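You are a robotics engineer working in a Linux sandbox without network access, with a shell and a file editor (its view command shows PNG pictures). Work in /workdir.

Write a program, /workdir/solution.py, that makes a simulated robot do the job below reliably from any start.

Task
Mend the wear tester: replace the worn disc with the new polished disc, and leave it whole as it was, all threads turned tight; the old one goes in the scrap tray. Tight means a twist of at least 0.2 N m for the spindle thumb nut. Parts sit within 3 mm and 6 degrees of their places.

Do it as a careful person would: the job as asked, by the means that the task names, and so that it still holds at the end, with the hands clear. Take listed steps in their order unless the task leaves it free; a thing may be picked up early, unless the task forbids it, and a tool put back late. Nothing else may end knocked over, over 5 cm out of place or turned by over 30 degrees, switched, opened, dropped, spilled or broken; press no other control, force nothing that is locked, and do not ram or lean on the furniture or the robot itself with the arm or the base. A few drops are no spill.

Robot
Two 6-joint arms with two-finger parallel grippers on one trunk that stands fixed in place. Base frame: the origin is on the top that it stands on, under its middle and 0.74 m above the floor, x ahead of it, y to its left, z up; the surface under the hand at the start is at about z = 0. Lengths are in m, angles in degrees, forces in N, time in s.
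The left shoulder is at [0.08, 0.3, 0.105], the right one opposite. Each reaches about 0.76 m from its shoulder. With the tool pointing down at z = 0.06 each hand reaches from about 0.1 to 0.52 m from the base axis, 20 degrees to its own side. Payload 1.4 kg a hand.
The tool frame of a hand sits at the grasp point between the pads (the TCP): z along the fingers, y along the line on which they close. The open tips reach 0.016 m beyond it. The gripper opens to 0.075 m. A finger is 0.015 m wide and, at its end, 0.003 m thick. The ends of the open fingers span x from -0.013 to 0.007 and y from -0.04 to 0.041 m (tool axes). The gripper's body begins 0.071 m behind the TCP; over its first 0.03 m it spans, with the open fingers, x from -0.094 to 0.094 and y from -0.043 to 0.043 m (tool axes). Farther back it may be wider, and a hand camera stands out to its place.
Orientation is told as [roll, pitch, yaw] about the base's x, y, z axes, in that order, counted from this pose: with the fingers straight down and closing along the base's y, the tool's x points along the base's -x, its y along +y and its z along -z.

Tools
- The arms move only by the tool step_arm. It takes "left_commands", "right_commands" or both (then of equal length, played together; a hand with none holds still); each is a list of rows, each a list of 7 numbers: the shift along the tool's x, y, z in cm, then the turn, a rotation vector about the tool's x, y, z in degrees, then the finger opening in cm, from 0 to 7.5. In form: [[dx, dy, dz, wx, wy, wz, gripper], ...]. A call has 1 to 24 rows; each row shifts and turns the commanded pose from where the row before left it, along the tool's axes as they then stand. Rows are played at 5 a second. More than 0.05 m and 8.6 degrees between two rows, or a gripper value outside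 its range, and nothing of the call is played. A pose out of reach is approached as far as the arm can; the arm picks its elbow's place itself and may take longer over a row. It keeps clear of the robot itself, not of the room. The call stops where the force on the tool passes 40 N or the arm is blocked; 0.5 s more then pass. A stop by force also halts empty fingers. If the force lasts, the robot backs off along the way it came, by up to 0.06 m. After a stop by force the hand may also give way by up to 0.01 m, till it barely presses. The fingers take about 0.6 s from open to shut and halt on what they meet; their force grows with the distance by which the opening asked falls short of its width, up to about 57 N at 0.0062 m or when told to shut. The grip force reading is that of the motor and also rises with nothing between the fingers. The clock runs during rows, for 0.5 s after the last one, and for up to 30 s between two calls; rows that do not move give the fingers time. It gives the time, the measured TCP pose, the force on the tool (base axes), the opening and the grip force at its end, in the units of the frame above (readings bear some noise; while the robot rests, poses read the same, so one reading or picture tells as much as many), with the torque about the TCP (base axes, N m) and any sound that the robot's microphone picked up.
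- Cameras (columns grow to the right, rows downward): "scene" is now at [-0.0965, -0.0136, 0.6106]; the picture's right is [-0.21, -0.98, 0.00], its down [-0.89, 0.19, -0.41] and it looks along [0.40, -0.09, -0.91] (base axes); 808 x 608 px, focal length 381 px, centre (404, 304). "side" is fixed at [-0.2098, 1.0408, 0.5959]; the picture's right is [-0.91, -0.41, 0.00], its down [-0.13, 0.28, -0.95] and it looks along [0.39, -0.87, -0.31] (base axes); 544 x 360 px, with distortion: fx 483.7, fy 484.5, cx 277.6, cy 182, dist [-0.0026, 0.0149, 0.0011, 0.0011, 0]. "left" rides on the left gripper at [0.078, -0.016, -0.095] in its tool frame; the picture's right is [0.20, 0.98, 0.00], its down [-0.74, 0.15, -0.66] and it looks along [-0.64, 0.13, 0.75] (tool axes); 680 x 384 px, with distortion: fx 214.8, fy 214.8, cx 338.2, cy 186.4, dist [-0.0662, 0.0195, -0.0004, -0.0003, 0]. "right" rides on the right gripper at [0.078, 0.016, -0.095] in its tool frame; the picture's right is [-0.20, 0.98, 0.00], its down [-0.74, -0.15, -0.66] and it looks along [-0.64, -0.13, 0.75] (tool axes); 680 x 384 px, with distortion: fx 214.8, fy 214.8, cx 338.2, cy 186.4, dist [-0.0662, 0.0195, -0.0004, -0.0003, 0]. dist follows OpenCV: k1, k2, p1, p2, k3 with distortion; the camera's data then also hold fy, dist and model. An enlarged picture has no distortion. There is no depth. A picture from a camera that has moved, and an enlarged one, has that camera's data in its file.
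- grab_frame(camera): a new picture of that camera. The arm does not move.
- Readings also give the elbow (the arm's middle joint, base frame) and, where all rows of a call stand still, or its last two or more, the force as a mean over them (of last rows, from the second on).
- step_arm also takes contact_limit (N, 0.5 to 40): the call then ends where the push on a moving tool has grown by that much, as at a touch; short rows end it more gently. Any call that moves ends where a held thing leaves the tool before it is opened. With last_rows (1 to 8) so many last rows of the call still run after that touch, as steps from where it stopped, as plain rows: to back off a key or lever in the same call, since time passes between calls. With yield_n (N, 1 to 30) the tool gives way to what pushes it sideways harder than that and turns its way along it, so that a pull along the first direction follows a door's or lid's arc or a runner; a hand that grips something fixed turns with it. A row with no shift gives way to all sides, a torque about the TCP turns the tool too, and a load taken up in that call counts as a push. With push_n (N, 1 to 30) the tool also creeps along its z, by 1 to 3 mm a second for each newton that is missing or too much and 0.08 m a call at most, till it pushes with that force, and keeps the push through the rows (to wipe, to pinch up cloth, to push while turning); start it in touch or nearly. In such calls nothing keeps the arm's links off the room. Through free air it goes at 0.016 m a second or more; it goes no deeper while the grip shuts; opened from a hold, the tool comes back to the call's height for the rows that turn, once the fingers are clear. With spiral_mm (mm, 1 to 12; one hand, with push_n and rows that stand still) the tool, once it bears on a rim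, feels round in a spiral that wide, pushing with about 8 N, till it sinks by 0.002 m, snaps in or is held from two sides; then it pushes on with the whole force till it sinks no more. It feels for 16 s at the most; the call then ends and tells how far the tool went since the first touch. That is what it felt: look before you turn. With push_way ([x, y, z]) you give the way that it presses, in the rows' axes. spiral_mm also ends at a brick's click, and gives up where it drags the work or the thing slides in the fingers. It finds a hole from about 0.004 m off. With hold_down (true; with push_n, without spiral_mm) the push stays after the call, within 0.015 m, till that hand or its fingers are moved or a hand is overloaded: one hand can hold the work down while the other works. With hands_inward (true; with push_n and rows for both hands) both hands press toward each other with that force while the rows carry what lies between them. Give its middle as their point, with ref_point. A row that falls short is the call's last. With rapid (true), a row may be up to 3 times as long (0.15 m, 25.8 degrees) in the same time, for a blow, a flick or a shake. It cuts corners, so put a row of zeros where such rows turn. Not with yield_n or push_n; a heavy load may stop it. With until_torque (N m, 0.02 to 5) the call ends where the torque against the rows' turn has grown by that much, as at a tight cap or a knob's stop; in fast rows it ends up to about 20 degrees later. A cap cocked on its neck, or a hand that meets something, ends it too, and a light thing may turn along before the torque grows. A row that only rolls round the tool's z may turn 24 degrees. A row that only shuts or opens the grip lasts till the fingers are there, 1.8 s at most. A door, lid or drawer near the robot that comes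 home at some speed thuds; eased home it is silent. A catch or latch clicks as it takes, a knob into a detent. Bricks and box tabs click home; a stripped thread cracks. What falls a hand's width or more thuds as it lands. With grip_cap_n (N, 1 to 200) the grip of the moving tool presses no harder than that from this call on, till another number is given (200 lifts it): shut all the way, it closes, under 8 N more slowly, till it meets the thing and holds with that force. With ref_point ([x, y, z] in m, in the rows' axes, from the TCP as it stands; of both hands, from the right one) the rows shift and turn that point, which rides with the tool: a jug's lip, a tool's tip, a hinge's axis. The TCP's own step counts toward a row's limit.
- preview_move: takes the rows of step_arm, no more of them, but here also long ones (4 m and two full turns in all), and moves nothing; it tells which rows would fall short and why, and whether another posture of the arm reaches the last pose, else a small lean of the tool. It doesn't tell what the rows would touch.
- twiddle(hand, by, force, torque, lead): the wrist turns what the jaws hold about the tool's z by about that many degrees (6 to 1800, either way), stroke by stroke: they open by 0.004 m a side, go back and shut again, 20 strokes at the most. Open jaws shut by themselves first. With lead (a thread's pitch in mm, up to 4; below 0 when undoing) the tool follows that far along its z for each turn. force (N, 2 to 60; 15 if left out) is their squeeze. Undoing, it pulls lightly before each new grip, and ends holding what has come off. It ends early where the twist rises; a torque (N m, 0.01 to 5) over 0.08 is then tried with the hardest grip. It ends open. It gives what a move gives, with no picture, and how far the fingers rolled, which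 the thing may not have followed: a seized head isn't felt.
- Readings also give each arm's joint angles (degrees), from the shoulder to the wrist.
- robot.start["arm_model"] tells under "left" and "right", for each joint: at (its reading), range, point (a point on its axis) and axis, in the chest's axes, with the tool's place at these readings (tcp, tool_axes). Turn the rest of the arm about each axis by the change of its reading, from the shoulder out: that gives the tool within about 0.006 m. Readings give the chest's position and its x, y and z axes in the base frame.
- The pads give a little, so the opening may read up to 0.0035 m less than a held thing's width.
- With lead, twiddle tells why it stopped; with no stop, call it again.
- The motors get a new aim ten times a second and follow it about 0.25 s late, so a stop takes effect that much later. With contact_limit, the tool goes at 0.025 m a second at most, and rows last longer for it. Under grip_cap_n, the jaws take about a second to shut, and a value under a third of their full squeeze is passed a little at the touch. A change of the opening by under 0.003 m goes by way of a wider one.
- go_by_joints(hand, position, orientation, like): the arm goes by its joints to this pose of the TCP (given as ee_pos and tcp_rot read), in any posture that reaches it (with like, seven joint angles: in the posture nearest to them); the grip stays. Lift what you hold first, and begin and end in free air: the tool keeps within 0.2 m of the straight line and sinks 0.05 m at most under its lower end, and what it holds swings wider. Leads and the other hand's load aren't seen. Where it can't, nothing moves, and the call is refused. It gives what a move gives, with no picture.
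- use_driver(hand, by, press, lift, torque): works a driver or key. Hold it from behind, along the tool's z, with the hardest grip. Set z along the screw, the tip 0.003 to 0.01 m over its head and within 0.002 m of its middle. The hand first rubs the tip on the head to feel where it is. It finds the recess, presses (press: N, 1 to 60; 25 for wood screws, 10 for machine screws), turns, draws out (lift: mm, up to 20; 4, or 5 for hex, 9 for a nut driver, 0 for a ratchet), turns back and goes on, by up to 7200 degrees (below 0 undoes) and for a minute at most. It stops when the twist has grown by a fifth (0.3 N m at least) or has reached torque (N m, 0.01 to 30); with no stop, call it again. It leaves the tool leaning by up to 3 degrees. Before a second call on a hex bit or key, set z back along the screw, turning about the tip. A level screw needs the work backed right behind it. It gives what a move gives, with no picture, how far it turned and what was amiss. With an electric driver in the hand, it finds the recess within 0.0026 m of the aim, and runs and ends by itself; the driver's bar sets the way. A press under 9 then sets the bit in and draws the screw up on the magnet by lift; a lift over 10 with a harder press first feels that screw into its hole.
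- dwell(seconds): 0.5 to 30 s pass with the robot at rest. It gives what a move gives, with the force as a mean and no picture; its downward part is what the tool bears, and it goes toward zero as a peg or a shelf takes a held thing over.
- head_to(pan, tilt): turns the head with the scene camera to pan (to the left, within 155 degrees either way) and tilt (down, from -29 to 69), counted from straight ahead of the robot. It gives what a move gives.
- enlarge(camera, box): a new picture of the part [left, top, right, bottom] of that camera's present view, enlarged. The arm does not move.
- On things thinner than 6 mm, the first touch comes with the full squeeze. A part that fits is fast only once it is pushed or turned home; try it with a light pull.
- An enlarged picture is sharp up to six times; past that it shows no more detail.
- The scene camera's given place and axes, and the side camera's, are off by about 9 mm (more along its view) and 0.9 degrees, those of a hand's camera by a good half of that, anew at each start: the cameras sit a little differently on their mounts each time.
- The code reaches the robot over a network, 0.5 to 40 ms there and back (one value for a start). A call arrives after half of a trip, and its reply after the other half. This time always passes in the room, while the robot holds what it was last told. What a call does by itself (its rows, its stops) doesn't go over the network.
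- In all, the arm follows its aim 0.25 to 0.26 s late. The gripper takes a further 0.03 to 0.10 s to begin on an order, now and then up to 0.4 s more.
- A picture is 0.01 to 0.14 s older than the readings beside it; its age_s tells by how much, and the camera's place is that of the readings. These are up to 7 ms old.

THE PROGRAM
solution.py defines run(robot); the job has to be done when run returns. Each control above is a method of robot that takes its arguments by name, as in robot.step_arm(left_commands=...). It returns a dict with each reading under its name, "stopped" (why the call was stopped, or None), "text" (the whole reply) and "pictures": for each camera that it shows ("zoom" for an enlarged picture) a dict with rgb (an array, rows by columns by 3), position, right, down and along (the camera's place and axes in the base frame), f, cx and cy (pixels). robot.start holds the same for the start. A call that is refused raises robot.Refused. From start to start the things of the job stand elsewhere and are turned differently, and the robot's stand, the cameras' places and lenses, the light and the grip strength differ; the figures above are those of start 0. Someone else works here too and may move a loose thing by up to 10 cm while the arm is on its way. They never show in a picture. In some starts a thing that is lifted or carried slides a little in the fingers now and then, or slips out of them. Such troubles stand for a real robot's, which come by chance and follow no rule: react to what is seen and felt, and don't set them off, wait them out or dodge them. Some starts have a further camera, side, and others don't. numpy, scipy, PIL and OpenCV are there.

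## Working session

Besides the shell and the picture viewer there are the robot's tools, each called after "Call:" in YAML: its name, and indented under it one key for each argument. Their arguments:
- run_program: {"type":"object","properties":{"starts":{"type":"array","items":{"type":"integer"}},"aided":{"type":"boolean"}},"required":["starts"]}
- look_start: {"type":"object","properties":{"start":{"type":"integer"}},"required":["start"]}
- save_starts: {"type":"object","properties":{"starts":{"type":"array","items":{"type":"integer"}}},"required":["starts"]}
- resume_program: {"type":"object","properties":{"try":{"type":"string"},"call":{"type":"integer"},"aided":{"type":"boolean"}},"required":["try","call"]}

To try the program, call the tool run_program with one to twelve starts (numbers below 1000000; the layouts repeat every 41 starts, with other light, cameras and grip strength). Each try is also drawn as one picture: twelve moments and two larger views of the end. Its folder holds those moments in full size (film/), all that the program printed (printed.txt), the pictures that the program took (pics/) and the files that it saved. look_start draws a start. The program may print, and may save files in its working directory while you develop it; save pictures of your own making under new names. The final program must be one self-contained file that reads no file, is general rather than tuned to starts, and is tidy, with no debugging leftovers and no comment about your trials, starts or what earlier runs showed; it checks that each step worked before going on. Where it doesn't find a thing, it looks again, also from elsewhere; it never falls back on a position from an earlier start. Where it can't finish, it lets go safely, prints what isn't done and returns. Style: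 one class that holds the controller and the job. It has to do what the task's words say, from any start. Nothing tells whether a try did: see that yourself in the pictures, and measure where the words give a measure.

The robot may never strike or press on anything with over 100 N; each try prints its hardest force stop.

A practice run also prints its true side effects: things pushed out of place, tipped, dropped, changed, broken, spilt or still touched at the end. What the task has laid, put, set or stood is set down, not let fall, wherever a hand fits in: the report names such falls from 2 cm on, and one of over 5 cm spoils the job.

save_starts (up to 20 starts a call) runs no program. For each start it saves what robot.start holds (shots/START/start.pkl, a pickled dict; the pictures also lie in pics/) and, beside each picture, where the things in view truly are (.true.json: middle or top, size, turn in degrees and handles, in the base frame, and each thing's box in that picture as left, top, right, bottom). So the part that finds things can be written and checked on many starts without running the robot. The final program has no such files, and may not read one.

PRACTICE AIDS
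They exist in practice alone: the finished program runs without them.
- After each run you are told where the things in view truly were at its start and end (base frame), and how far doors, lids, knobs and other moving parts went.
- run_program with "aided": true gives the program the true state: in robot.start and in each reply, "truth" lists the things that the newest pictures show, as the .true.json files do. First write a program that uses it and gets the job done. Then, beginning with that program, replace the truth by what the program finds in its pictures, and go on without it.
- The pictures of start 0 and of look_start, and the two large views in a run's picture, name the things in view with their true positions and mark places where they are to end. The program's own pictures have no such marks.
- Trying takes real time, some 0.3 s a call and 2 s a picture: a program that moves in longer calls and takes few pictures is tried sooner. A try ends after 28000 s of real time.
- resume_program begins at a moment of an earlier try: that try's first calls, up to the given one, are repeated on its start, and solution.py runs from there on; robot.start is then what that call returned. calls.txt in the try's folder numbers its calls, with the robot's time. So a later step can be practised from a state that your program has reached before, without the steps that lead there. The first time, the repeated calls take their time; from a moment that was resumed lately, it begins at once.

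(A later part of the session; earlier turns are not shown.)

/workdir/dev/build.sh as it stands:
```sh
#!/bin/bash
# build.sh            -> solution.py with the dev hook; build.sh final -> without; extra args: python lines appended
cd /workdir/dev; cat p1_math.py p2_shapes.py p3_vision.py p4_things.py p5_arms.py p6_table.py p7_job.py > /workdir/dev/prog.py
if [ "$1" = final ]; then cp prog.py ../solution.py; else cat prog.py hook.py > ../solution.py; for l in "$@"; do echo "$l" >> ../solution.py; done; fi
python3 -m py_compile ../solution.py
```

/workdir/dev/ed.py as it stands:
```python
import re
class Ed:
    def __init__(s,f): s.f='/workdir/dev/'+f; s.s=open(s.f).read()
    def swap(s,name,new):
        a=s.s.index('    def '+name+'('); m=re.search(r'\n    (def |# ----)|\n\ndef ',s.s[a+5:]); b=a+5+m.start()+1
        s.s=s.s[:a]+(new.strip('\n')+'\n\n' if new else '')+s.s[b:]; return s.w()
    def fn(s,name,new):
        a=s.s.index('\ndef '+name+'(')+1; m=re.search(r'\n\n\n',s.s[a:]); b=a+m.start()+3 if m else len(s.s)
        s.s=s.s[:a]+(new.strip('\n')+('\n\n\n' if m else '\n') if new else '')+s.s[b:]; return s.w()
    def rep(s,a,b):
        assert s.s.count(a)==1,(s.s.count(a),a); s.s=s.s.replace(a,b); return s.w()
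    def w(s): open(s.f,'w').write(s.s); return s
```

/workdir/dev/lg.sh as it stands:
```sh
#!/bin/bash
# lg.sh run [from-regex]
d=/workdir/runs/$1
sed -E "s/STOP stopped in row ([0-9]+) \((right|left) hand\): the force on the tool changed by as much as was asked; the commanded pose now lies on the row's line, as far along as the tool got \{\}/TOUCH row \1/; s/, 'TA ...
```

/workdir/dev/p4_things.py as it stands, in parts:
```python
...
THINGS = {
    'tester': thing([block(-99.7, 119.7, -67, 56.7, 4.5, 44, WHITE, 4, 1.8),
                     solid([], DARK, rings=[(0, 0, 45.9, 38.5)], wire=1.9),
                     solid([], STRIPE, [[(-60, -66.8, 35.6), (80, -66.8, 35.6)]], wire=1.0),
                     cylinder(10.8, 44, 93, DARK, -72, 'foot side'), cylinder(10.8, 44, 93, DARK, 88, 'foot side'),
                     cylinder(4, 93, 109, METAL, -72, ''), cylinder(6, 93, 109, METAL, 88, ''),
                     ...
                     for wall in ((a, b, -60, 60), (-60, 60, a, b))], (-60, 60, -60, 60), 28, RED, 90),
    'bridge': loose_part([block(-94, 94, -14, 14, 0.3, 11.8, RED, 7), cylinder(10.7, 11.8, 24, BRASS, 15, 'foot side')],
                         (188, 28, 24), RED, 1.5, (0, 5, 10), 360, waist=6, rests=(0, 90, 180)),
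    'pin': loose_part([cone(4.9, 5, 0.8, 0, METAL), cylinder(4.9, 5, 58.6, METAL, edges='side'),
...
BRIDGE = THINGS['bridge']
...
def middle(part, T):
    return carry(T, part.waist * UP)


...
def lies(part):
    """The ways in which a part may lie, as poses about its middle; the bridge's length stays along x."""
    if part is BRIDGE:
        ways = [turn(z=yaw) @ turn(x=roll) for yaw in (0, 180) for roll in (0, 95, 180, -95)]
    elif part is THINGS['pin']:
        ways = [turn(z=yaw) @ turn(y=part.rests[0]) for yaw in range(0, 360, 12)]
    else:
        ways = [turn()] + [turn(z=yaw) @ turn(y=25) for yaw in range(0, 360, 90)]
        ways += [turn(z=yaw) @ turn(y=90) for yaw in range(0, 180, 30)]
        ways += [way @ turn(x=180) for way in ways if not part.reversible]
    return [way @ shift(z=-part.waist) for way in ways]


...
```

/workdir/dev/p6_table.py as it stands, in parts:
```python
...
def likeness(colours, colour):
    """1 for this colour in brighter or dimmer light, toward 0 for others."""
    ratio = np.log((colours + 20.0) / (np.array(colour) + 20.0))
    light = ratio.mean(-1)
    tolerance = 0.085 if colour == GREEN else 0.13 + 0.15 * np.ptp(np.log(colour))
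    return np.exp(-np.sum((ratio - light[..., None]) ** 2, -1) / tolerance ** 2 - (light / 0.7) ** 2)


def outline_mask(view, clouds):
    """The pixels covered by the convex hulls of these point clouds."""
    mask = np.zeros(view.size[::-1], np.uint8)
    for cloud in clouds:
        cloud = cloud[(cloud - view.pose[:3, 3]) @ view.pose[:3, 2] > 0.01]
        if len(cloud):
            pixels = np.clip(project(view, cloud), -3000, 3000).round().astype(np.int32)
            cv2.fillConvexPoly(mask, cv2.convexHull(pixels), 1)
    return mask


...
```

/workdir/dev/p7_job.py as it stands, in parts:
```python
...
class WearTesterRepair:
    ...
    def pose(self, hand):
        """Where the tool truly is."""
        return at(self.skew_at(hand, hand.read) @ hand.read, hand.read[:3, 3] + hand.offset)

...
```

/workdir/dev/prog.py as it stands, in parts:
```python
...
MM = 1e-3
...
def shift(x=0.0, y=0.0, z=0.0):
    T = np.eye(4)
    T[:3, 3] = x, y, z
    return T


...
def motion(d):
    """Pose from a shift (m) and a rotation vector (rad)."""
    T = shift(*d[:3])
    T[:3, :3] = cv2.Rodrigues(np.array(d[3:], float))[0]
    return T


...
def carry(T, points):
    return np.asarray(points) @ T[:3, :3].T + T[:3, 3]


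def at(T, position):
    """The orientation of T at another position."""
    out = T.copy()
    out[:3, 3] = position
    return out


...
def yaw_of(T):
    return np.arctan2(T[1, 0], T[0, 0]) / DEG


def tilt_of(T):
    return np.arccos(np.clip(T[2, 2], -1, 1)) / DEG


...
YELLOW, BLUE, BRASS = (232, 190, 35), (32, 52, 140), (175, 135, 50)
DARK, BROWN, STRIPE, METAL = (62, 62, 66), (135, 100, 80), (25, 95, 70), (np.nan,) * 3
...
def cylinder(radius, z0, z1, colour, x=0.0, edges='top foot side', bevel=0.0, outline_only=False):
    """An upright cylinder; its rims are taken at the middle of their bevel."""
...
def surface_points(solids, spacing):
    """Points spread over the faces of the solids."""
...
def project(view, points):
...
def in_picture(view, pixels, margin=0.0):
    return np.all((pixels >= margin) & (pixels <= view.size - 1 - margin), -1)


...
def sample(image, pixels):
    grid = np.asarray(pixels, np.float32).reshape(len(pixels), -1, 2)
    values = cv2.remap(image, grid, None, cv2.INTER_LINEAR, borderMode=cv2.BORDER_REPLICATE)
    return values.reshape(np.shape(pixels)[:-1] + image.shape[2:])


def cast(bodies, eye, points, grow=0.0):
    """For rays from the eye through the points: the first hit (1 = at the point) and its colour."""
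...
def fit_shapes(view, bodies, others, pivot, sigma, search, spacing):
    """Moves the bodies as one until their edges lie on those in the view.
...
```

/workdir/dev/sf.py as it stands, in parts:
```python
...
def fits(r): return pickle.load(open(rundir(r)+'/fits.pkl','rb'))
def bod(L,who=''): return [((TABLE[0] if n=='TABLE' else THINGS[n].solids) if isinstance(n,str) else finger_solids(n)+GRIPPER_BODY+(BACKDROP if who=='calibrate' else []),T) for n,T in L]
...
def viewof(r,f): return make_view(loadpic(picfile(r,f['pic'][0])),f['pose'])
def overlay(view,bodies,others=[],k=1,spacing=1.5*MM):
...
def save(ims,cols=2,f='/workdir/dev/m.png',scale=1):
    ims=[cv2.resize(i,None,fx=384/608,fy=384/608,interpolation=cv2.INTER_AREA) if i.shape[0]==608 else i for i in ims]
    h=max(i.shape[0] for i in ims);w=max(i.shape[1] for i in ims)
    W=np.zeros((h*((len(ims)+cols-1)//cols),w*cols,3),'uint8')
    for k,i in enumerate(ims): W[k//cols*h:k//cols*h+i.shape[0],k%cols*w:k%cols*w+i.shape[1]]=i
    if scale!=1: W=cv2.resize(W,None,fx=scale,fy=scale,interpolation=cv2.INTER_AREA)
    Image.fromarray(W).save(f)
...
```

```bash
cd /workdir; W=230 dev/lg.sh 024_start3 'TEST DROP' | awk '/== nut/{exit} {print}' | grep -v 'look_at \|descend\|fingers' | head -90
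```

```text
!! TEST DROP ('bridge', 'table') #41
!! back off #42
== bridge -> table #44 t=64.1
  #45 travel right [ 34 354 235 -20   0   0] cpu 0.0
  #47 fit27 identify ['bridge'] d[0.6 -0.0 0.5|-0.0 0.0 0.0] share 0.06 n 15 ev -41 tilt 0 z 110
  #47 fit26 identify ['bridge'] d[0.0 0.1 0.3|0.1 -0.0 -0.0] share 0.05 n 11 ev -43 tilt 0 z 93
  identify 2 guesses cpu 0.2
  #49 fit65 identify ['bridge'] d[11.9 1.1 -26.6|-22.6 11.3 -12.5] share 0.80 n 173 ev 66 tilt 108 z 24
  #49 fit63 identify ['bridge'] d[11.9 1.1 -26.6|-22.5 11.3 -12.4] share 0.79 n 171 ev 65 tilt 108 z 24
  #49 fit49 identify ['bridge'] d[-0.8 1.2 -5.4|-6.9 13.2 -5.2] share 0.78 n 170 ev 63 tilt 108 z 19
  identify 40 guesses cpu 6.6
  #49 examine bridge table mid [ 0.286 -0.128  0.048] tilt 108 yaw 89 | truth [0.274, -0.136, 0.054] tilt 137 yaw -87.0
  #50 travel right [ 37 284 168  -3   0   0] cpu 0.0
  #52 fit76 identify ['bridge'] d[-4.0 -4.5 17.9|6.0 -17.4 5.0] share 0.82 n 191 ev 82 tilt 89 z 51
  #52 fit74 identify ['bridge'] d[-4.9 12.1 17.9|5.7 -17.4 4.9] share 0.83 n 185 ev 78 tilt 91 z 51
  #52 fit72 identify ['bridge'] d[-4.6 2.5 18.5|5.4 -17.4 4.9] share 0.70 n 163 ev 63 tilt 89 z 51
  identify 9 guesses cpu 1.9
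  #52 examined True bridge table mid [ 0.282 -0.132  0.066] tilt 90 yaw -88 | truth [0.274, -0.136, 0.054] tilt 137 yaw -87.0
  #52 found bridge table mid [ 0.282 -0.132  0.066] tilt 90 yaw -88 | truth [0.274, -0.136, 0.054] tilt 137 yaw -87.0
  #53 travel right [ 47 205 136   0   0   0] cpu 0.1
  #56 fit82 identify ['pin'] d[0.1 -0.0 -0.1|-0.8 -2.4 4.2] share 0.22 n 38 ev -16 tilt 98 z 60
  #56 fit89 identify ['pin'] d[0.2 -0.0 -0.0|0.5 3.3 18.2] share 0.22 n 43 ev -19 tilt 98 z 57
  #56 fit91 identify ['pin'] d[0.1 -0.0 -0.0|1.0 1.8 12.7] share 0.21 n 42 ev -19 tilt 99 z 56
  identify 30 guesses cpu 8.1
  #58 fit114 identify ['pin'] d[19.6 6.8 0.2|-2.8 0.6 2.2] share 0.45 n 74 ev 6 tilt 83 z 46
  #58 fit115 identify ['pin'] d[19.3 6.8 0.3|-3.0 0.7 -9.5] share 0.41 n 69 ev 4 tilt 84 z 46
  #58 fit129 identify ['pin'] d[-14.8 -4.5 -1.0|-0.8 0.9 -6.2] share 0.35 n 55 ev 1 tilt 80 z 42
  identify 30 guesses cpu 8.4
  #59 fit166 identify ['pin'] d[12.4 -6.4 0.6|-2.3 -0.2 0.4] share 0.43 n 78 ev 11 tilt 83 z 60
  #59 fit165 identify ['pin'] d[12.8 -5.6 0.6|-2.2 -0.3 0.6] share 0.42 n 79 ev 10 tilt 83 z 46
  #59 fit169 identify ['pin'] d[12.5 -8.5 0.6|-0.1 0.2 -9.6] share 0.41 n 72 ev 9 tilt 81 z 59
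  identify 90 guesses cpu 19.8
  #60 fit234 identify ['pin'] d[9.7 -20.2 0.6|0.1 -0.2 -13.4] share 0.55 n 48 ev 9 tilt 81 z 0
  #60 fit233 identify ['pin'] d[14.7 -17.3 0.8|0.3 -0.5 -1.5] share 0.51 n 40 ev 8 tilt 80 z 0
  #60 fit250 identify ['pin'] d[12.5 -12.2 0.6|0.2 -0.5 -22.8] share 0.36 n 21 ev 0 tilt 81 z 1
  identify 30 guesses cpu 7.6
  #60 examine pin table mid [ 0.276 -0.118  0.014] tilt 81 yaw 34 | truth [0.258, -0.153, 0.037] tilt 134 yaw -64.0
  #61 travel right [ 40 282 124   0   0   0] cpu 0.0
  #62 fit263 identify ['pin'] d[16.6 -2.6 0.3|0.0 -0.0 -0.5] share 0.63 n 37 ev 2 tilt 81 z 0
  #62 fit262 identify ['pin'] d[11.1 -14.3 0.7|0.0 0.1 -4.2] share 0.46 n 33 ev 1 tilt 81 z 1
  #62 fit276 identify ['pin'] d[10.8 -12.7 0.1|0.1 0.1 10.4] share 0.42 n 10 ev 1 tilt 81 z 0
  identify 31 guesses cpu 5.5
  #62 examined True pin table mid [ 0.293 -0.121  0.014] tilt 81 yaw 24 | truth [0.258, -0.153, 0.037] tilt 134 yaw -64.0
  #62 found pin table mid [ 0.293 -0.121  0.014] tilt 81 yaw 24 | truth [0.258, -0.153, 0.037] tilt 134 yaw -64.0
  plan merit 6.6 right [ 44 275  81  -6  -6  47] w 12 down 40->0 cpu 0.1
  #63 travel right [ 45 270 133  -6  -6  46] cpu 0.0
!! #65 the bridge is not where it was
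!! back off #65
== bridge -> table #67 t=140.4
  #68 travel right [ 34 354 235 -21   0   0] cpu 0.0
  #70 fit295 identify ['bridge'] d[0.3 -0.1 0.1|-0.0 0.0 -0.0] share 0.08 n 19 ev -39 tilt 0 z 109
  #70 fit294 identify ['bridge'] d[-0.3 0.2 0.2|0.2 -0.1 0.0] share 0.09 n 20 ev -41 tilt 0 z 93
  identify 2 guesses cpu 0.2
  #72 fit333 identify ['bridge'] d[12.0 1.1 -26.6|-22.6 11.3 -12.6] share 0.78 n 169 ev 63 tilt 108 z 24
  #72 fit331 identify ['bridge'] d[12.0 1.1 -26.6|-22.6 11.3 -12.6] share 0.77 n 168 ev 62 tilt 108 z 24
  #72 fit322 identify ['bridge'] d[-7.1 3.2 6.4|16.6 19.8 6.0] share 0.70 n 153 ev 57 tilt 159 z 61
  identify 40 guesses cpu 7.0
  #72 examine bridge table mid [ 0.286 -0.128  0.048] tilt 108 yaw 89 | truth [0.274, -0.136, 0.054] tilt 137 yaw -87.0
  #73 travel right [ 37 284 168  -3   0   0] cpu 0.0
  #75 fit339 identify ['bridge'] d[0.2 -2.0 -0.2|4.0 -10.7 3.8] share 0.74 n 161 ev 58 tilt 167 z 28
  #75 fit345 identify ['bridge'] d[0.5 -2.1 -0.9|3.7 -11.0 3.7] share 0.72 n 157 ev 58 tilt 167 z 28
  #75 fit341 identify ['bridge'] d[0.3 12.4 -2.0|3.7 -1.2 3.0] share 0.64 n 149 ev 48 tilt 12 z 34
  identify 9 guesses cpu 1.9
  #75 examined True bridge table mid [ 0.286 -0.13   0.048] tilt 167 yaw 91 | truth [0.274, -0.136, 0.054] tilt 137 yaw -87.0
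  #75 found bridge table mid [ 0.286 -0.13   0.048] tilt 167 yaw 91 | truth [0.274, -0.136, 0.054] tilt 137 yaw -87.0
  plan merit -24.7 right [ 33 271  56   6  15  58] w 28 down 130->90 cpu 0.2
  #76 travel right [ 30 277 109   6  14  61] cpu 0.0
  #87 fit350 look_at_load ['bridge'] d[-0.3 0.8 1.1|0.1 -0.5 0.9] share 0.79 n 205 ev 94
  parking [-18 303  27  -4 -51  -3] 130->90 cpu 2.3
  #90 travel right [-18 303  67  -4 -51  -3] cpu 0.6
  #93 touch high 1.9 off[-1.1 -1.9 2.1|-0.0 0.2 0.3]
  #95 examine bridge table mid [ 0.364 -0.413  0.014] tilt 90 yaw -29 | truth [0.361, -0.433, 0.011] tilt 173 yaw 157.0
  #96 travel right [-20 325 134   0   0   0] cpu 0.0
  #97 fit353 identify ['bridge'] d[-0.7 -11.7 3.2|1.8 6.0 7.4] share 0.94 n 188 ev 74 tilt 172 z -3
  #97 fit359 identify ['bridge'] d[-1.0 -11.7 2.7|2.1 6.9 7.3] share 0.95 n 189 ev 73 tilt 172 z -1
  #97 fit355 identify ['bridge'] d[-23.7 -2.8 6.5|1.9 2.0 7.9] share 0.83 n 124 ev 47 tilt 5 z 10
  identify 9 guesses cpu 2.0
  #97 examined True bridge table mid [ 0.364 -0.425  0.021] tilt 172 yaw -22 | truth [0.361, -0.433, 0.011] tilt 173 yaw 157.0
  plan merit 1.9 right [-22 306  30   0   4   0] w 28 down 130->90 cpu 0.1
  #98 travel right [-23 306  78   0   4   1] cpu 0.0
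  #107 fit362 look_at_load ['bridge'] d[-0.5 0.1 0.7|0.1 0.0 0.5] share 0.92 n 261 ev 133
  parking [-11 331  24 -34 -40  42] 130->90 cpu 2.3
  #109 travel right [-11 331  64 -34 -40  42] cpu 0.0
  #113 touch high 5.6 off[2.3 -2.7 6.4|-2.3 -0.9 0.2]
  #115 examine bridge table mid [ 0.412 -0.364  0.014] tilt 90 yaw 16 | truth [0.405, -0.366, 0.014] tilt 97 yaw -164.0
  #116 travel right [-10 358 134  -2   0   0] cpu 0.0
  #117 fit368 identify ['bridge'] d[-7.4 14.4 -2.6|0.5 0.4 0.9] share 0.99 n 150 ev 61 tilt 91 z -2
  #117 fit370 identify ['bridge'] d[-5.9 14.5 -2.8|-0.2 0.4 0.9] share 0.83 n 141 ev 54 tilt 90 z -3
  #117 fit363 identify ['bridge'] d[-2.2 15.3 -3.6|-1.4 0.7 0.8] share 0.87 n 136 ev 53 tilt 89 z -5
  identify 9 guesses cpu 1.5
```

```bash
cd /workdir; W=250 dev/lg.sh 024_start18 'TEST DROP' | head -60
```

```text
!! TEST DROP ('bridge', 'table') #39
  #40 step_arm {} STOP None {'heard': 'thud'} F[0.4, 0.5, -0.4] M[0.03, 0.04, 0.04] gap 0.0
!! #40 the bridge slipped out of the fingers
!! back off #40
  #41 fingers 56 gap 55.7 force 0.0 F[-0.6, -1.7, -0.5]
== bridge -> table #42 t=63.7
  #43 travel right [ 35 299 235 -18   0   0] cpu 0.0
  #44 fit23 look_at ['worn disc'] d[-2.9 3.0 0.1|0.0 0.7 0.1] share 0.95 n 671 ev 283
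  #45 fit24 identify ['bridge'] d[0.1 0.0 0.4|-0.1 -0.1 0.0] share 0.10 n 24 ev -41 tilt 0 z 93
  #45 fit25 identify ['bridge'] d[-0.2 -0.0 -0.2|0.1 0.0 -0.0] share 0.05 n 12 ev -43 tilt 0 z 109
  identify 2 guesses cpu 0.2
  #47 fit29 identify ['bridge'] d[-8.7 1.7 12.9|4.1 -5.3 0.9] share 0.92 n 206 ev 89 tilt 89 z 4
  #47 fit27 identify ['bridge'] d[-7.4 1.5 10.1|2.0 4.7 0.8] share 0.94 n 220 ev 88 tilt 91 z 2
  #47 fit31 identify ['bridge'] d[-8.6 1.7 12.7|4.0 -5.3 0.9] share 0.92 n 206 ev 88 tilt 89 z 3
  identify 32 guesses cpu 6.9
  #47 examine bridge table mid [ 0.182 -0.129  0.019] tilt 90 yaw -83 | truth [0.173, -0.119, 0.014] tilt 90 yaw -84.0
  #48 travel right [ 54 210 139   0   0   0] cpu 0.3
  #49 fit58 identify ['bridge'] d[3.1 -1.9 1.5|-2.1 -0.8 -1.1] share 0.93 n 200 ev 72 tilt 89 z 5
  #49 fit59 identify ['bridge'] d[3.1 -1.9 1.5|-2.1 -0.8 -1.1] share 0.93 n 200 ev 72 tilt 89 z 5
  #49 fit61 identify ['bridge'] d[3.5 -2.3 0.7|-1.6 -0.7 -0.9] share 0.91 n 204 ev 72 tilt 90 z 3
  identify 9 guesses cpu 2.2
  #49 examined True bridge table mid [ 0.185 -0.131  0.016] tilt 90 yaw -84 | truth [0.173, -0.119, 0.014] tilt 90 yaw -84.0
  #49 found bridge table mid [ 0.185 -0.131  0.016] tilt 90 yaw -84 | truth [0.173, -0.119, 0.014] tilt 90 yaw -84.0
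  #50 travel right [ 38 265 126   0   0   0] cpu 0.0
  #51 fit67 look_at ['bridge'] d[-11.7 0.0 7.8|1.2 -1.5 -0.4] share 0.78 n 110 ev 42
  #52 fit85 identify ['pin'] d[0.2 0.0 -0.1|-1.6 4.8 12.2] share 0.24 n 17 ev -5 tilt 92 z 1
  #52 fit86 identify ['pin'] d[0.2 0.1 -0.1|-2.4 5.0 -7.0] share 0.32 n 23 ev -5 tilt 92 z 1
  #52 fit68 identify ['pin'] d[0.0 0.0 -0.0|0.1 -0.3 -19.7] share 0.22 n 31 ev -6 tilt 90 z 3
  identify 30 guesses cpu 6.5
  #54 fit113 identify ['pin'] d[1.7 5.5 0.2|-0.7 0.5 1.1] share 0.54 n 106 ev 8 tilt 80 z -0
  #54 fit112 identify ['pin'] d[-0.8 1.5 -0.3|0.9 -0.2 6.2] share 0.46 n 94 ev 1 tilt 81 z -0
  #54 fit99 identify ['pin'] d[-1.2 1.6 -0.5|1.5 0.2 -8.1] share 0.42 n 89 ev -1 tilt 81 z -0
  identify 30 guesses cpu 8.3
  #54 examine pin table mid [ 0.162 -0.144  0.014] tilt 81 yaw -175 | truth [0.166, -0.135, 0.013] tilt 91 yaw -84.0
  #55 travel right [ 57 186  84   0   0   0] cpu 0.0
  #56 fit145 identify ['pin'] d[-2.5 -4.6 -7.3|-0.3 2.2 -1.2] share 0.57 n 82 ev 11 tilt 79 z -10
  #56 fit128 identify ['pin'] d[-0.8 -3.3 -10.4|0.6 0.4 -1.4] share 0.48 n 59 ev 2 tilt 81 z -11
  #56 fit131 identify ['pin'] d[-1.4 -3.8 -6.5|0.7 -1.6 -7.0] share 0.50 n 67 ev 1 tilt 79 z -8
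  identify 31 guesses cpu 8.2
  #56 examined True pin table mid [ 0.16  -0.149  0.014] tilt 81 yaw -170 | truth [0.166, -0.135, 0.013] tilt 91 yaw -84.0
  #56 found pin table mid [ 0.16  -0.149  0.014] tilt 81 yaw -170 | truth [0.166, -0.135, 0.013] tilt 91 yaw -84.0
  plan merit 4.3 right [ 58 234  21 -15  11  36] w 12 down 42->0 cpu 0.2
  #57 travel right [ 54 213 100 -14  12  40] cpu 0.1
  #58 fit159 look_at ['bridge'] d[12.7 0.2 4.1|0.4 0.4 -0.2] share 0.82 n 108 ev 37
  #59 descend z 41.7 calls 1 miss[-0.8 1.0 -2.4|-0.4 0.1 -0.2] trim[0.7 0.2 1.4|0.4 -0.1 0.2] F[0.4, 0.4, 0.5]
  #60 fit160 look_at ['bridge'] d[8.7 -0.7 -0.6|-0.0 0.3 0.4] share 0.77 n 101 ev 31
  #61 descend z 21.4 calls 1 miss[-0.3 -0.9 -0.1|-0.2 0.2 0.2] trim[-0.0 1.2 -1.1|-0.0 0.0 0.0] F[0.1, -0.4, -0.7]
  #62 fingers 0 gap 11.6 force 54.1 F[0.4, 0.4, 1.5]
  #64 fit161 look_at_load ['bridge'] d[0.1 -0.0 -0.7|0.0 -0.5 -0.1] share 0.82 n 176 ev 48
  parking [  0 241  17 -13 -49   1] 42->0 cpu 0.7
  #67 travel right [  0 241  57 -13 -49   1] cpu 0.6
  #68 step_arm {} STOP stopped in row 9 (right hand): the force on the tool passed its limit at 41 N (the readings are from after the stop); the commanded pose is now the measured one {'stops so far': '1, the hardest at 41 N'} F[-0.5, -0.9, 5.6] M[0.
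!! #68 the right arm was stopped on its way
!! back off #68
  #69 step_arm {} STOP None {'stops so far': '1, the hardest at 41 N'} F[0.0, 0.1, -2.5] M[-0.02, -0.04, 0.02] gap 0.0116
== bridge -> table #69 t=131.2
  parking [  0 241  17 -13 -49   1] 42->0 cpu 0.7
  #71 step_arm {} STOP None {'stops so far': '1, the hardest at 41 N'} F[-0.6, 2.6, 17.9] M[1.66, -0.5, 0.1] gap 0.0116
  #71 travel right [  0 241  57 -13 -49   1] cpu 0.0
  #72 step_arm {} STOP stopped in row 9 (right hand): the force on the tool passed its limit at 42 N (the readings are from after the stop); the commanded pose is now the measured one {'stops so far': '2, the hardest at 42 N'} F[0.9, 2.3, 6.6] M[0.68
```

```bash
cd /workdir/dev; python3 sf.py 024_start18 -29 58 67 -86 86 145 -c 2 -s 1
```

```text
(no output)
```

View /workdir/dev/m.png

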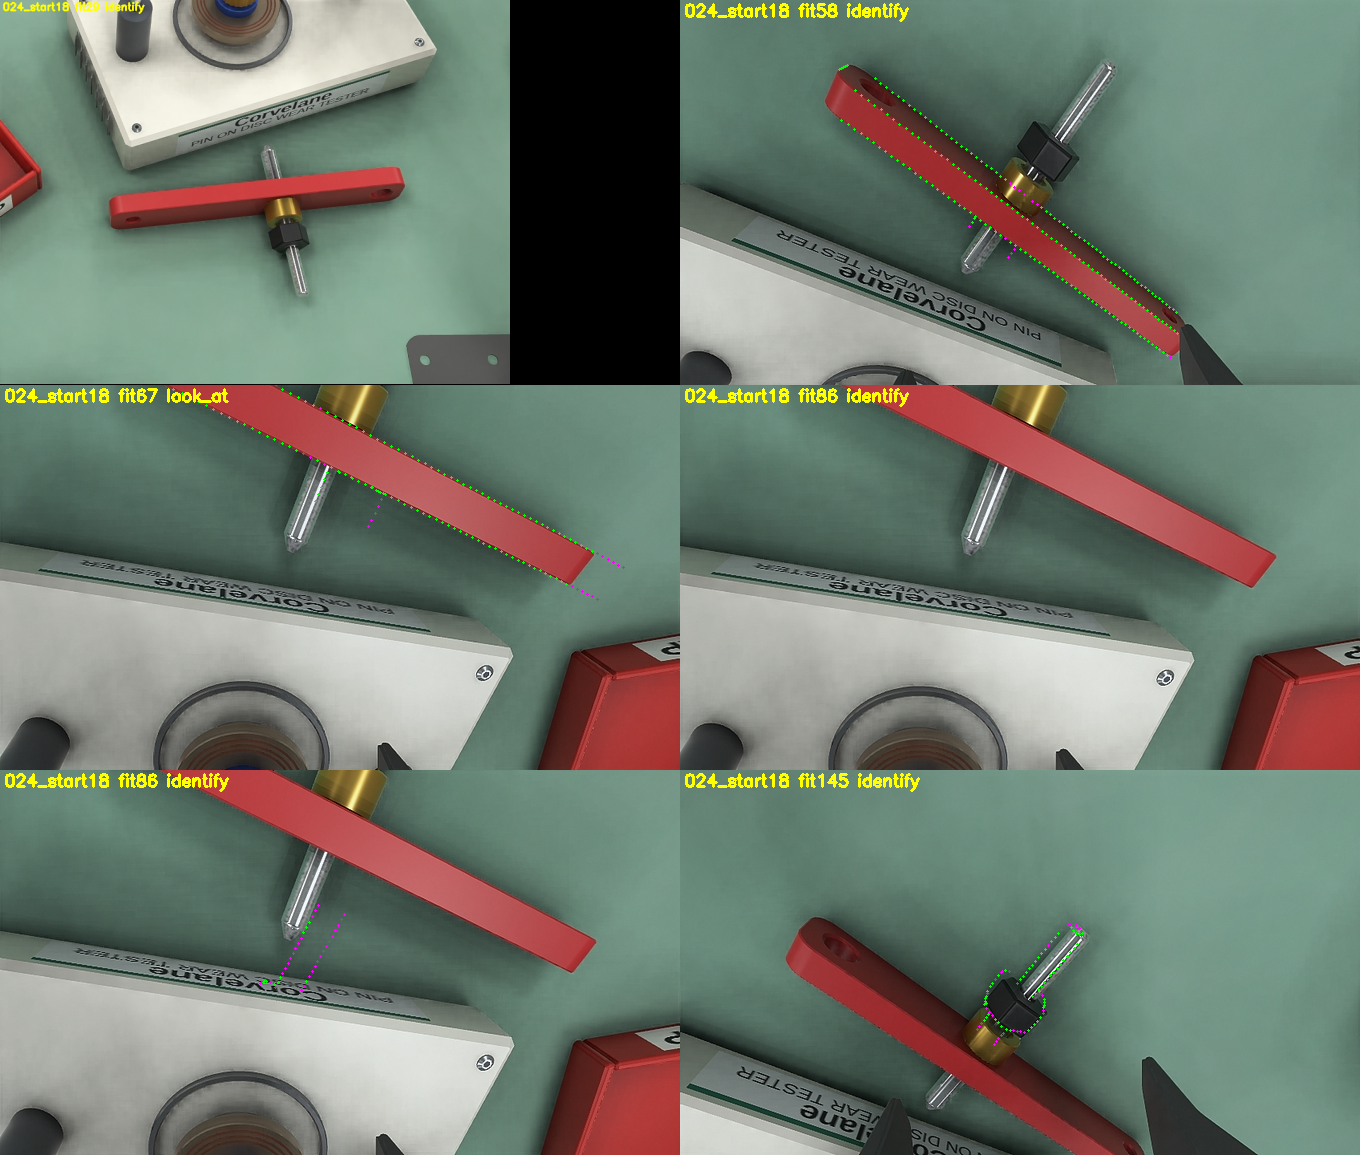

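```bash
cd /workdir/dev; python3 sf.py 024_start3 -65 76 339 263 -c 2 -s 1; W=250 ./lg.sh 024_start19 'TEST DROP' | grep -v 'descend\|fingers' | head -36;  W=250 ./lg.sh 024_start8 'TEST DROP' | grep -v 'fingers' | head -42
```

```text
!! TEST DROP ('bridge', 'table') #40
!! back off #41
== bridge -> table #43 t=65.3
  #44 travel right [ 38 301 235 -20   0   0] cpu 0.0
  #45 fit23 look_at ['worn disc'] d[-1.6 -2.2 -0.2|-0.7 0.4 -0.2] share 0.91 n 574 ev 244
  #46 fit25 identify ['bridge'] d[0.1 0.3 0.1|0.4 0.3 -0.2] share 0.09 n 21 ev -38 tilt 0 z 109
  #46 fit24 identify ['bridge'] d[-0.3 -0.3 -0.7|0.0 0.0 -0.0] share 0.08 n 19 ev -39 tilt 0 z 93
  identify 2 guesses cpu 0.2
  #48 fit47 identify ['bridge'] d[-4.2 4.2 8.8|-2.0 0.0 -0.8] share 0.57 n 126 ev 43 tilt 96 z 42
  #48 fit45 identify ['bridge'] d[-3.5 5.7 3.6|-0.2 2.5 0.1] share 0.58 n 129 ev 42 tilt 97 z 37
  #48 fit37 identify ['bridge'] d[0.2 -1.7 11.3|8.5 11.1 3.2] share 0.53 n 116 ev 40 tilt 98 z 26
  identify 24 guesses cpu 3.9
  #48 examine bridge table mid [ 0.246 -0.159  0.061] tilt 96 yaw 131 | truth [0.241, -0.161, 0.055] tilt 129 yaw -49.0
  #49 travel right [ 37 234 181  -6   0   0] cpu 0.0
  #50 fit50 look_at ['worn disc'] d[0.9 -1.2 1.3|-0.6 -0.5 0.0] share 0.92 n 671 ev 316
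  #51 fit59 identify ['bridge'] d[-6.5 -5.0 1.6|3.1 -5.0 -0.5] share 0.74 n 161 ev 63 tilt 174 z 44
  #51 fit53 identify ['bridge'] d[-7.0 -3.5 0.3|3.6 -5.4 -0.5] share 0.69 n 150 ev 61 tilt 175 z 42
  #51 fit55 identify ['bridge'] d[-6.9 7.3 -14.7|3.2 -5.1 -0.5] share 0.68 n 150 ev 53 tilt 5 z 36
  identify 9 guesses cpu 1.8
  #51 examined True bridge table mid [ 0.24  -0.164  0.062] tilt 174 yaw -50 | truth [0.241, -0.161, 0.055] tilt 129 yaw -49.0
  #51 found bridge table mid [ 0.24  -0.164  0.062] tilt 174 yaw -50 | truth [0.241, -0.161, 0.055] tilt 129 yaw -49.0
  #52 travel right [ 32 219 112   0   0   0] cpu 0.0
  #53 fit60 look_at ['worn disc'] d[-0.6 -0.6 1.0|0.3 -0.3 0.2] share 0.92 n 512 ev 222
  #54 fit61 look_at ['bridge'] d[-6.4 -7.5 1.6|2.2 0.6 0.1] share 0.61 n 129 ev 49
  #55 fit86 identify ['pin'] d[0.3 0.0 -0.0|0.7 5.1 -9.7] share 0.49 n 23 ev 6 tilt 175 z -45
  #55 fit87 identify ['pin'] d[0.3 0.0 -0.0|0.7 5.1 -9.8] share 0.49 n 23 ev 6 tilt 175 z -47
  #55 fit89 identify ['pin'] d[0.3 0.0 -0.0|0.7 5.1 -9.7] share 0.50 n 24 ev 6 tilt 175 z -51
  identify 30 guesses cpu 6.5
  #55 found pin bridge mid [ 0.244 -0.179 -0.007] tilt 175 yaw -40 | truth [0.223, -0.197, 0.03] tilt 124 yaw -40.0
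== pin -> table #55 t=80.3
  plan merit -52.4 right [  32  220   -1  -12   36 -106] w 22 down 97->81 cpu 2.1
!! #55 the pin is out of reach
!! #55 the pin is out of reach
!! back off #55
== bridge -> table #57 t=92.8
== pin -> table #57 t=92.8
!! TEST DROP ('bridge', 'table') #39
!! back off #40
== bridge -> table #42 t=63.5
  #43 travel right [ 37 329 235 -21   0   0] cpu 0.0
  #44 fit24 look_at ['worn disc'] d[-1.1 -0.1 -2.4|-0.5 -0.1 0.3] share 0.86 n 506 ev 218
  #45 fit25 identify ['bridge'] d[-0.1 0.0 -0.2|0.1 0.0 -0.0] share 0.11 n 22 ev -34 tilt 0 z 93
  #45 fit26 identify ['bridge'] d[-0.1 0.0 -0.0|-0.1 -0.0 0.1] share 0.07 n 15 ev -36 tilt 0 z 109
  identify 2 guesses cpu 0.2
  #47 fit66 identify ['bridge'] d[19.9 -7.8 -33.5|-4.0 -5.6 0.0] share 0.96 n 208 ev 103 tilt 88 z 2
  #47 fit64 identify ['bridge'] d[19.7 -7.6 -33.1|2.0 2.3 0.3] share 0.87 n 200 ev 95 tilt 92 z 2
  #47 fit62 identify ['bridge'] d[20.0 -7.8 -33.5|1.8 2.5 0.0] share 0.85 n 198 ev 92 tilt 92 z 2
  identify 40 guesses cpu 8.2
  #47 examine bridge table mid [ 0.384 -0.21   0.014] tilt 90 yaw -125 | truth [0.4, -0.222, 0.014] tilt 90 yaw -125.0
  #48 travel right [ 15 337 134  -3   0   0] cpu 0.0
  #49 fit67 identify ['bridge'] d[-0.8 1.7 5.4|-0.8 -0.1 -0.6] share 0.93 n 209 ev 75 tilt 89 z 4
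  #49 fit68 identify ['bridge'] d[-0.8 1.7 5.4|-0.8 -0.1 -0.6] share 0.93 n 209 ev 75 tilt 89 z 4
  #49 fit72 identify ['bridge'] d[-0.9 1.9 6.0|-1.0 0.0 -0.7] share 0.92 n 205 ev 75 tilt 89 z 5
  identify 9 guesses cpu 1.6
  #49 examined True bridge table mid [ 0.383 -0.208  0.015] tilt 90 yaw -126 | truth [0.4, -0.222, 0.014] tilt 90 yaw -125.0
  #49 found bridge table mid [ 0.383 -0.208  0.015] tilt 90 yaw -126 | truth [0.4, -0.222, 0.014] tilt 90 yaw -125.0
  #50 travel right [  5 383  85  -2   0   0] cpu 0.0
  #51 fit76 look_at ['bridge'] d[9.7 0.1 6.8|2.6 1.2 -0.1] share 0.85 n 106 ev 35
  #52 fit77 identify ['pin'] d[-0.1 -0.0 -0.2|1.0 -1.9 -11.4] share 0.38 n 56 ev -5 tilt 89 z 3
  #52 fit80 identify ['pin'] d[-0.2 -0.0 0.0|1.3 -2.0 15.6] share 0.33 n 55 ev -5 tilt 88 z 3
  #52 fit78 identify ['pin'] d[-0.2 -0.0 0.1|0.6 -2.6 -12.6] share 0.33 n 51 ev -10 tilt 90 z 3
  identify 30 guesses cpu 8.3
  #54 fit148 identify ['pin'] d[15.2 -1.9 0.7|2.3 -1.1 1.8] share 0.37 n 77 ev 9 tilt 84 z 46
  #54 fit159 identify ['pin'] d[-2.0 -3.4 -0.0|-0.1 -0.0 10.1] share 0.96 n 23 ev 6 tilt 81 z -0
  #54 fit161 identify ['pin'] d[-10.8 -2.5 -0.4|0.1 0.3 6.3] share 0.89 n 17 ev 5 tilt 81 z -0
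  identify 60 guesses cpu 11.8
  #54 examine pin table mid [ 0.34  -0.197  0.014] tilt 81 yaw -38 | truth [0.4, -0.241, 0.013] tilt 93 yaw -126.0
  #55 travel right [ 20 298  84   0   0   0] cpu 0.0
  #56 fit179 identify ['pin'] d[-1.5 6.7 -4.3|0.8 1.0 13.3] share 0.93 n 27 ev 11 tilt 80 z -6
  #56 fit180 identify ['pin'] d[-1.7 6.7 -4.4|0.9 1.3 1.6] share 0.93 n 28 ev 11 tilt 79 z -6
  #56 fit181 identify ['pin'] d[-2.4 -3.5 -0.1|0.0 0.1 -9.1] share 0.66 n 21 ev 9 tilt 81 z -0
  identify 31 guesses cpu 4.9
  #56 examined True pin table mid [ 0.338 -0.191  0.014] tilt 81 yaw 146 | truth [0.4, -0.241, 0.013] tilt 93 yaw -126.0
  #56 found pin table mid [ 0.338 -0.191  0.014] tilt 81 yaw 146 | truth [0.4, -0.241, 0.013] tilt 93 yaw -126.0
  plan merit 5.7 right [ 17 347  22   0   0  37] w 12 down 40->0 cpu 0.1
  #57 travel right [ 17 347  71   0   0  37] cpu 0.0
  #58 fit198 look_at ['bridge'] d[-4.9 -0.8 7.6|0.7 3.7 1.1] share 0.79 n 109 ev 25
  #59 descend z 55.0 calls 1 miss[-0.9 0.7 3.2|0.6 -0.6 0.1] trim[-1.2 -0.7 -2.4|-0.2 0.5 0.3] F[2.5, 0.0, 0.4]
```

View /workdir/dev/m.png

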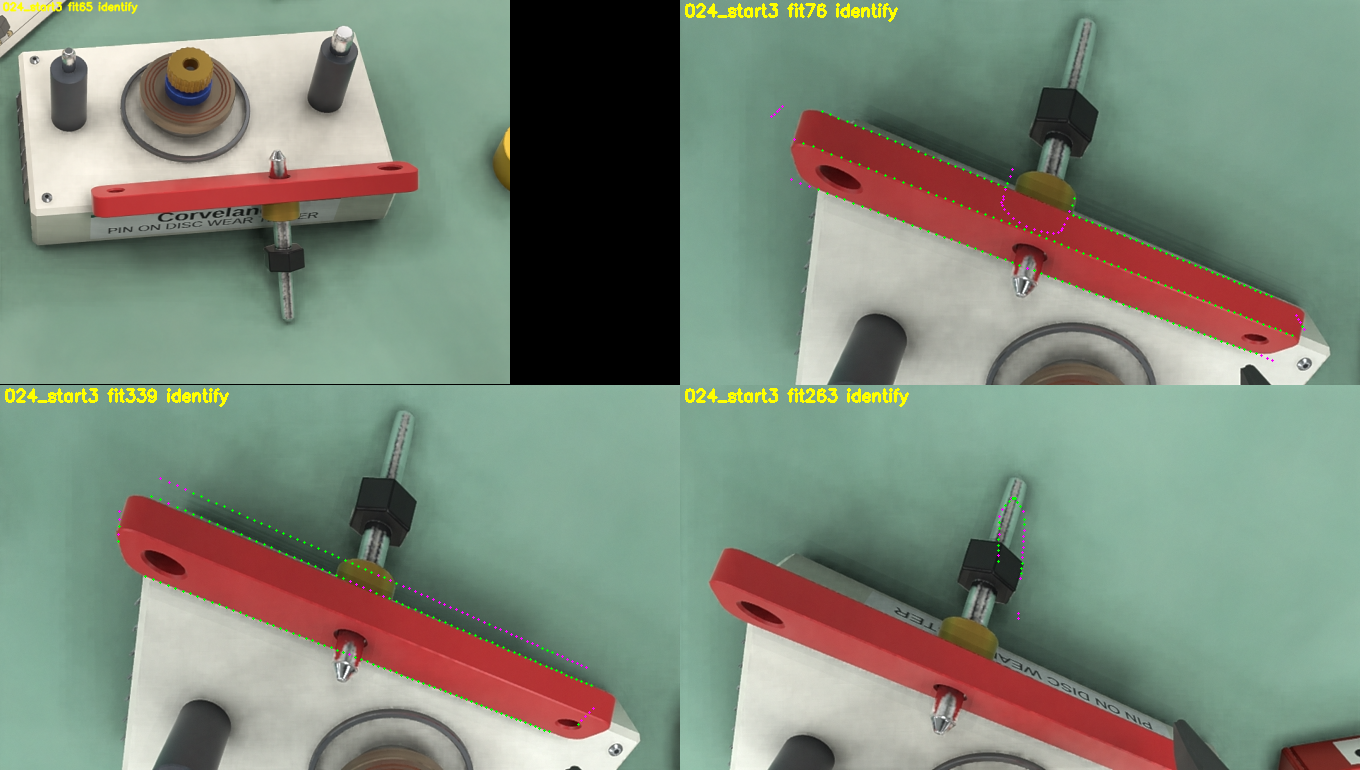

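```bash
cd /workdir/dev; cat > e_5.py <<'EOF'
from ed import Ed
e=Ed('p4_things.py')
e.fn('bore','''
def bore(radius, *levels, x=0.0):
    """The mouths of an upright hole."""
    return solid([], METAL, rings=[(x, 0, z, radius) for z in levels])
''')
e.rep("""cylinder(10.7, 11.8, 24, BRASS, 15, 'foot side')],
""","""cylinder(10.7, 11.8, 24, BRASS, 15, 'foot side'),
                          bore(4.5, 0.3, 11.8, x=-80), bore(6.5, 0.3, 11.8, x=80), bore(5.6, 0.3, x=15)],
""")
e.rep("for roll in (0, 95, 180, -95)]","for roll in range(0, 360, 45)]")
e=Ed('p6_table.py')
e.rep("def outline_mask(","""def colour_match(view, body, others):
    \"\"\"How well the picture shows the body's colours, from 0 to 1: the least of its coloured solids in sight.\"\"\"
    (solids, T), eye, matches = body, view.pose[:3, 3], [1.0]
    for solid in (solid for solid in solids if not np.isnan(solid.colour[0])):
        points = surface_points([solid], 4 * MM)
        points = carry(T, points + 0.3 * (points.mean(0) - points))
        pixels = project(view, points)
        seen = in_picture(view, pixels) & (cast([([solid], T)], eye, points)[0] <= cast([body] + others, eye, points)[0])
        matches.append((likeness(sample(view.rgb, pixels)[seen], solid.colour).sum() + 0.02 * len(seen))
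                       / (seen.sum() + 0.08 * len(seen)))
    return min(matches)


def outline_mask(""")
EOF
python3 e_5.py; ./build.sh; cat > t22.py <<'EOF'
from sf import *
import time
def redo(r,k,name,sig=None,show_=True):
    F=fits(r); f=F[k]; v=viewof(r,f); part=THINGS[name]
    others=[b for b in bod(f['others']) if not(name=='bridge' and b[0] is THINGS['pin'].solids)]
    T=f['motion']@f['bodies'][0][1]; frame=at(T if part is BRIDGE else np.eye(4),middle(part,T)); R=[]
    for G in [T]+[frame@w for w in lies(part)]:
        g=fit_shapes(v,[(part.solids,G)],others,shift(*middle(part,G)),np.multiply(f['sigma'],1) if name!='bridge' else np.array([.01,.01,.015,.15,.15,.25]),f['search'],part.spacing); X=g.motion@G
        R.append((g.evidence,g.share,colour_match(v,(part.solids,X),others),X))
    R.sort(key=lambda x:-x[0]*(.2+x[2])); t=f['truth'][{'bridge':'pin bridge','pin':'wear pin','nut':'spindle thumb nut','weight':'pin weight'}[name]]
    print(r,k,'truth',t['centre'],t['tilt'],t['yaw'],'|',' | '.join(f'ev {e:.0f} sh {s:.2f} c {c:.2f} tilt {tilt_of(X):.0f} yaw {yaw_of(X):.0f} z {1e3*middle(part,X)[2]:.0f}' for e,s,c,X in R[:4]))
    return overlay(v,[(part.solids,R[0][3])],others,spacing=1.5*MM)
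if __name__=='__main__':
    os.path.exists('m.png') and os.remove('m.png')
    save([redo('024_start%d'%s,k,'bridge') for s,k in((3,65),(3,76),(18,29),(18,58),(19,47),(19,59),(8,66),(8,67),(3,353))],3,scale=.75)
EOF
python3 t22.py
```

```text
Traceback (most recent call last):
  File "/workdir/dev/t22.py", line 15, in <module>
    save([redo('024_start%d'%s,k,'bridge') for s,k in((3,65),(3,76),(18,29),(18,58),(19,47),(19,59),(8,66),(8,67),(3,353))],3,scale=.75)
          ~~~~^^^^^^^^^^^^^^^^^^^^^^^^^^^^
  File "/workdir/dev/t22.py", line 9, in redo
    R.append((g.evidence,g.share,colour_match(v,(part.solids,X),others),X))
                                 ~~~~~~~~~~~~^^^^^^^^^^^^^^^^^^^^^^^^^^
  File "/workdir/dev/prog.py", line 709, in colour_match
    matches.append((likeness(sample(view.rgb, pixels)[seen], solid.colour).sum() + 0.02 * len(seen))
                    ~~~~~~~~^^^^^^^^^^^^^^^^^^^^^^^^^^^^^^^^^^^^^^^^^^^^^^
  File "/workdir/dev/prog.py", line 697, in likeness
    tolerance = 0.085 if colour == GREEN else 0.13 + 0.15 * np.ptp(np.log(colour))
                         ^^^^^^^^^^^^^^^
ValueError: The truth value of an array with more than one element is ambiguous. Use a.any() or a.all()
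```

View /workdir/dev/m.png

```text
The path /workdir/dev/m.png does not exist. Please provide a valid path.
```

```bash
cd /workdir/dev; sed -i 's/0.085 if colour == GREEN else/0.085 if colour is GREEN else/' p6_table.py; ./build.sh; python3 t22.py
```

```text
024_start3 65 truth [0.274, -0.136, 0.054] 137 -87.0 | ev 63 sh 0.95 c 0.56 tilt 123 yaw -84 z 43 | ev 57 sh 0.69 c 0.36 tilt 72 yaw -95 z 48 | ev 51 sh 0.58 c 0.33 tilt 161 yaw -87 z 64 | ev 55 sh 0.70 c 0.13 tilt 108 yaw 86 z 45
024_start3 76 truth [0.274, -0.136, 0.054] 137 -87.0 | ev 82 sh 0.87 c 0.42 tilt 137 yaw -87 z 57 | ev 75 sh 0.72 c 0.25 tilt 89 yaw -87 z 67 | ev 75 sh 0.72 c 0.25 tilt 89 yaw -87 z 67 | ev 77 sh 0.73 c 0.04 tilt 91 yaw -87 z 66
024_start18 29 truth [0.173, -0.119, 0.014] 90 -84.0 | ev 88 sh 0.87 c 0.38 tilt 91 yaw -83 z 23 | ev 85 sh 0.83 c 0.04 tilt 89 yaw -82 z 25 | ev 85 sh 0.83 c 0.04 tilt 89 yaw -82 z 25 | ev 82 sh 0.80 c 0.04 tilt 89 yaw 98 z 25
024_start18 58 truth [0.173, -0.119, 0.014] 90 -84.0 | ev 71 sh 0.85 c 0.31 tilt 90 yaw -84 z 18 | ev 71 sh 0.85 c 0.03 tilt 90 yaw -84 z 20 | ev 71 sh 0.85 c 0.03 tilt 90 yaw -84 z 20 | ev 66 sh 0.83 c 0.03 tilt 90 yaw 96 z 20
024_start19 47 truth [0.241, -0.161, 0.055] 129 -49.0 | ev 79 sh 0.84 c 0.29 tilt 129 yaw -49 z 58 | ev 39 sh 0.50 c 0.30 tilt 84 yaw -50 z 61 | ev 66 sh 0.74 c 0.04 tilt 129 yaw 131 z 60 | ev 63 sh 0.73 c 0.04 tilt 51 yaw -49 z 60
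024_start19 59 truth [0.241, -0.161, 0.055] 129 -49.0 | ev 90 sh 0.86 c 0.35 tilt 130 yaw -49 z 59 | ev 56 sh 0.64 c 0.25 tilt 174 yaw -50 z 62 | ev 56 sh 0.64 c 0.25 tilt 174 yaw -50 z 62 | ev 55 sh 0.61 c 0.25 tilt 175 yaw 130 z 61
024_start8 66 truth [0.4, -0.222, 0.014] 90 -125.0 | ev 73 sh 0.90 c 0.26 tilt 88 yaw -124 z 8 | ev 73 sh 0.90 c 0.26 tilt 88 yaw -124 z 8 | ev 67 sh 0.79 c 0.07 tilt 88 yaw 55 z 11 | ev 42 sh 0.53 c 0.18 tilt 12 yaw -125 z 12
024_start8 67 truth [0.4, -0.222, 0.014] 90 -125.0 | ev 76 sh 0.89 c 0.39 tilt 90 yaw -126 z 19 | ev 76 sh 0.89 c 0.39 tilt 90 yaw -126 z 19 | ev 70 sh 0.80 c 0.03 tilt 89 yaw 54 z 21 | ev 71 sh 0.83 c 0.03 tilt 91 yaw -126 z 20
024_start3 353 truth [0.361, -0.433, 0.011] 173 157.0 | ev 79 sh 0.91 c 0.25 tilt 172 yaw 158 z 16 | ev 57 sh 0.73 c 0.25 tilt 172 yaw -22 z 17 | ev 57 sh 0.73 c 0.25 tilt 172 yaw -22 z 17 | ev 46 sh 0.75 c 0.21 tilt 136 yaw 159 z 17
```

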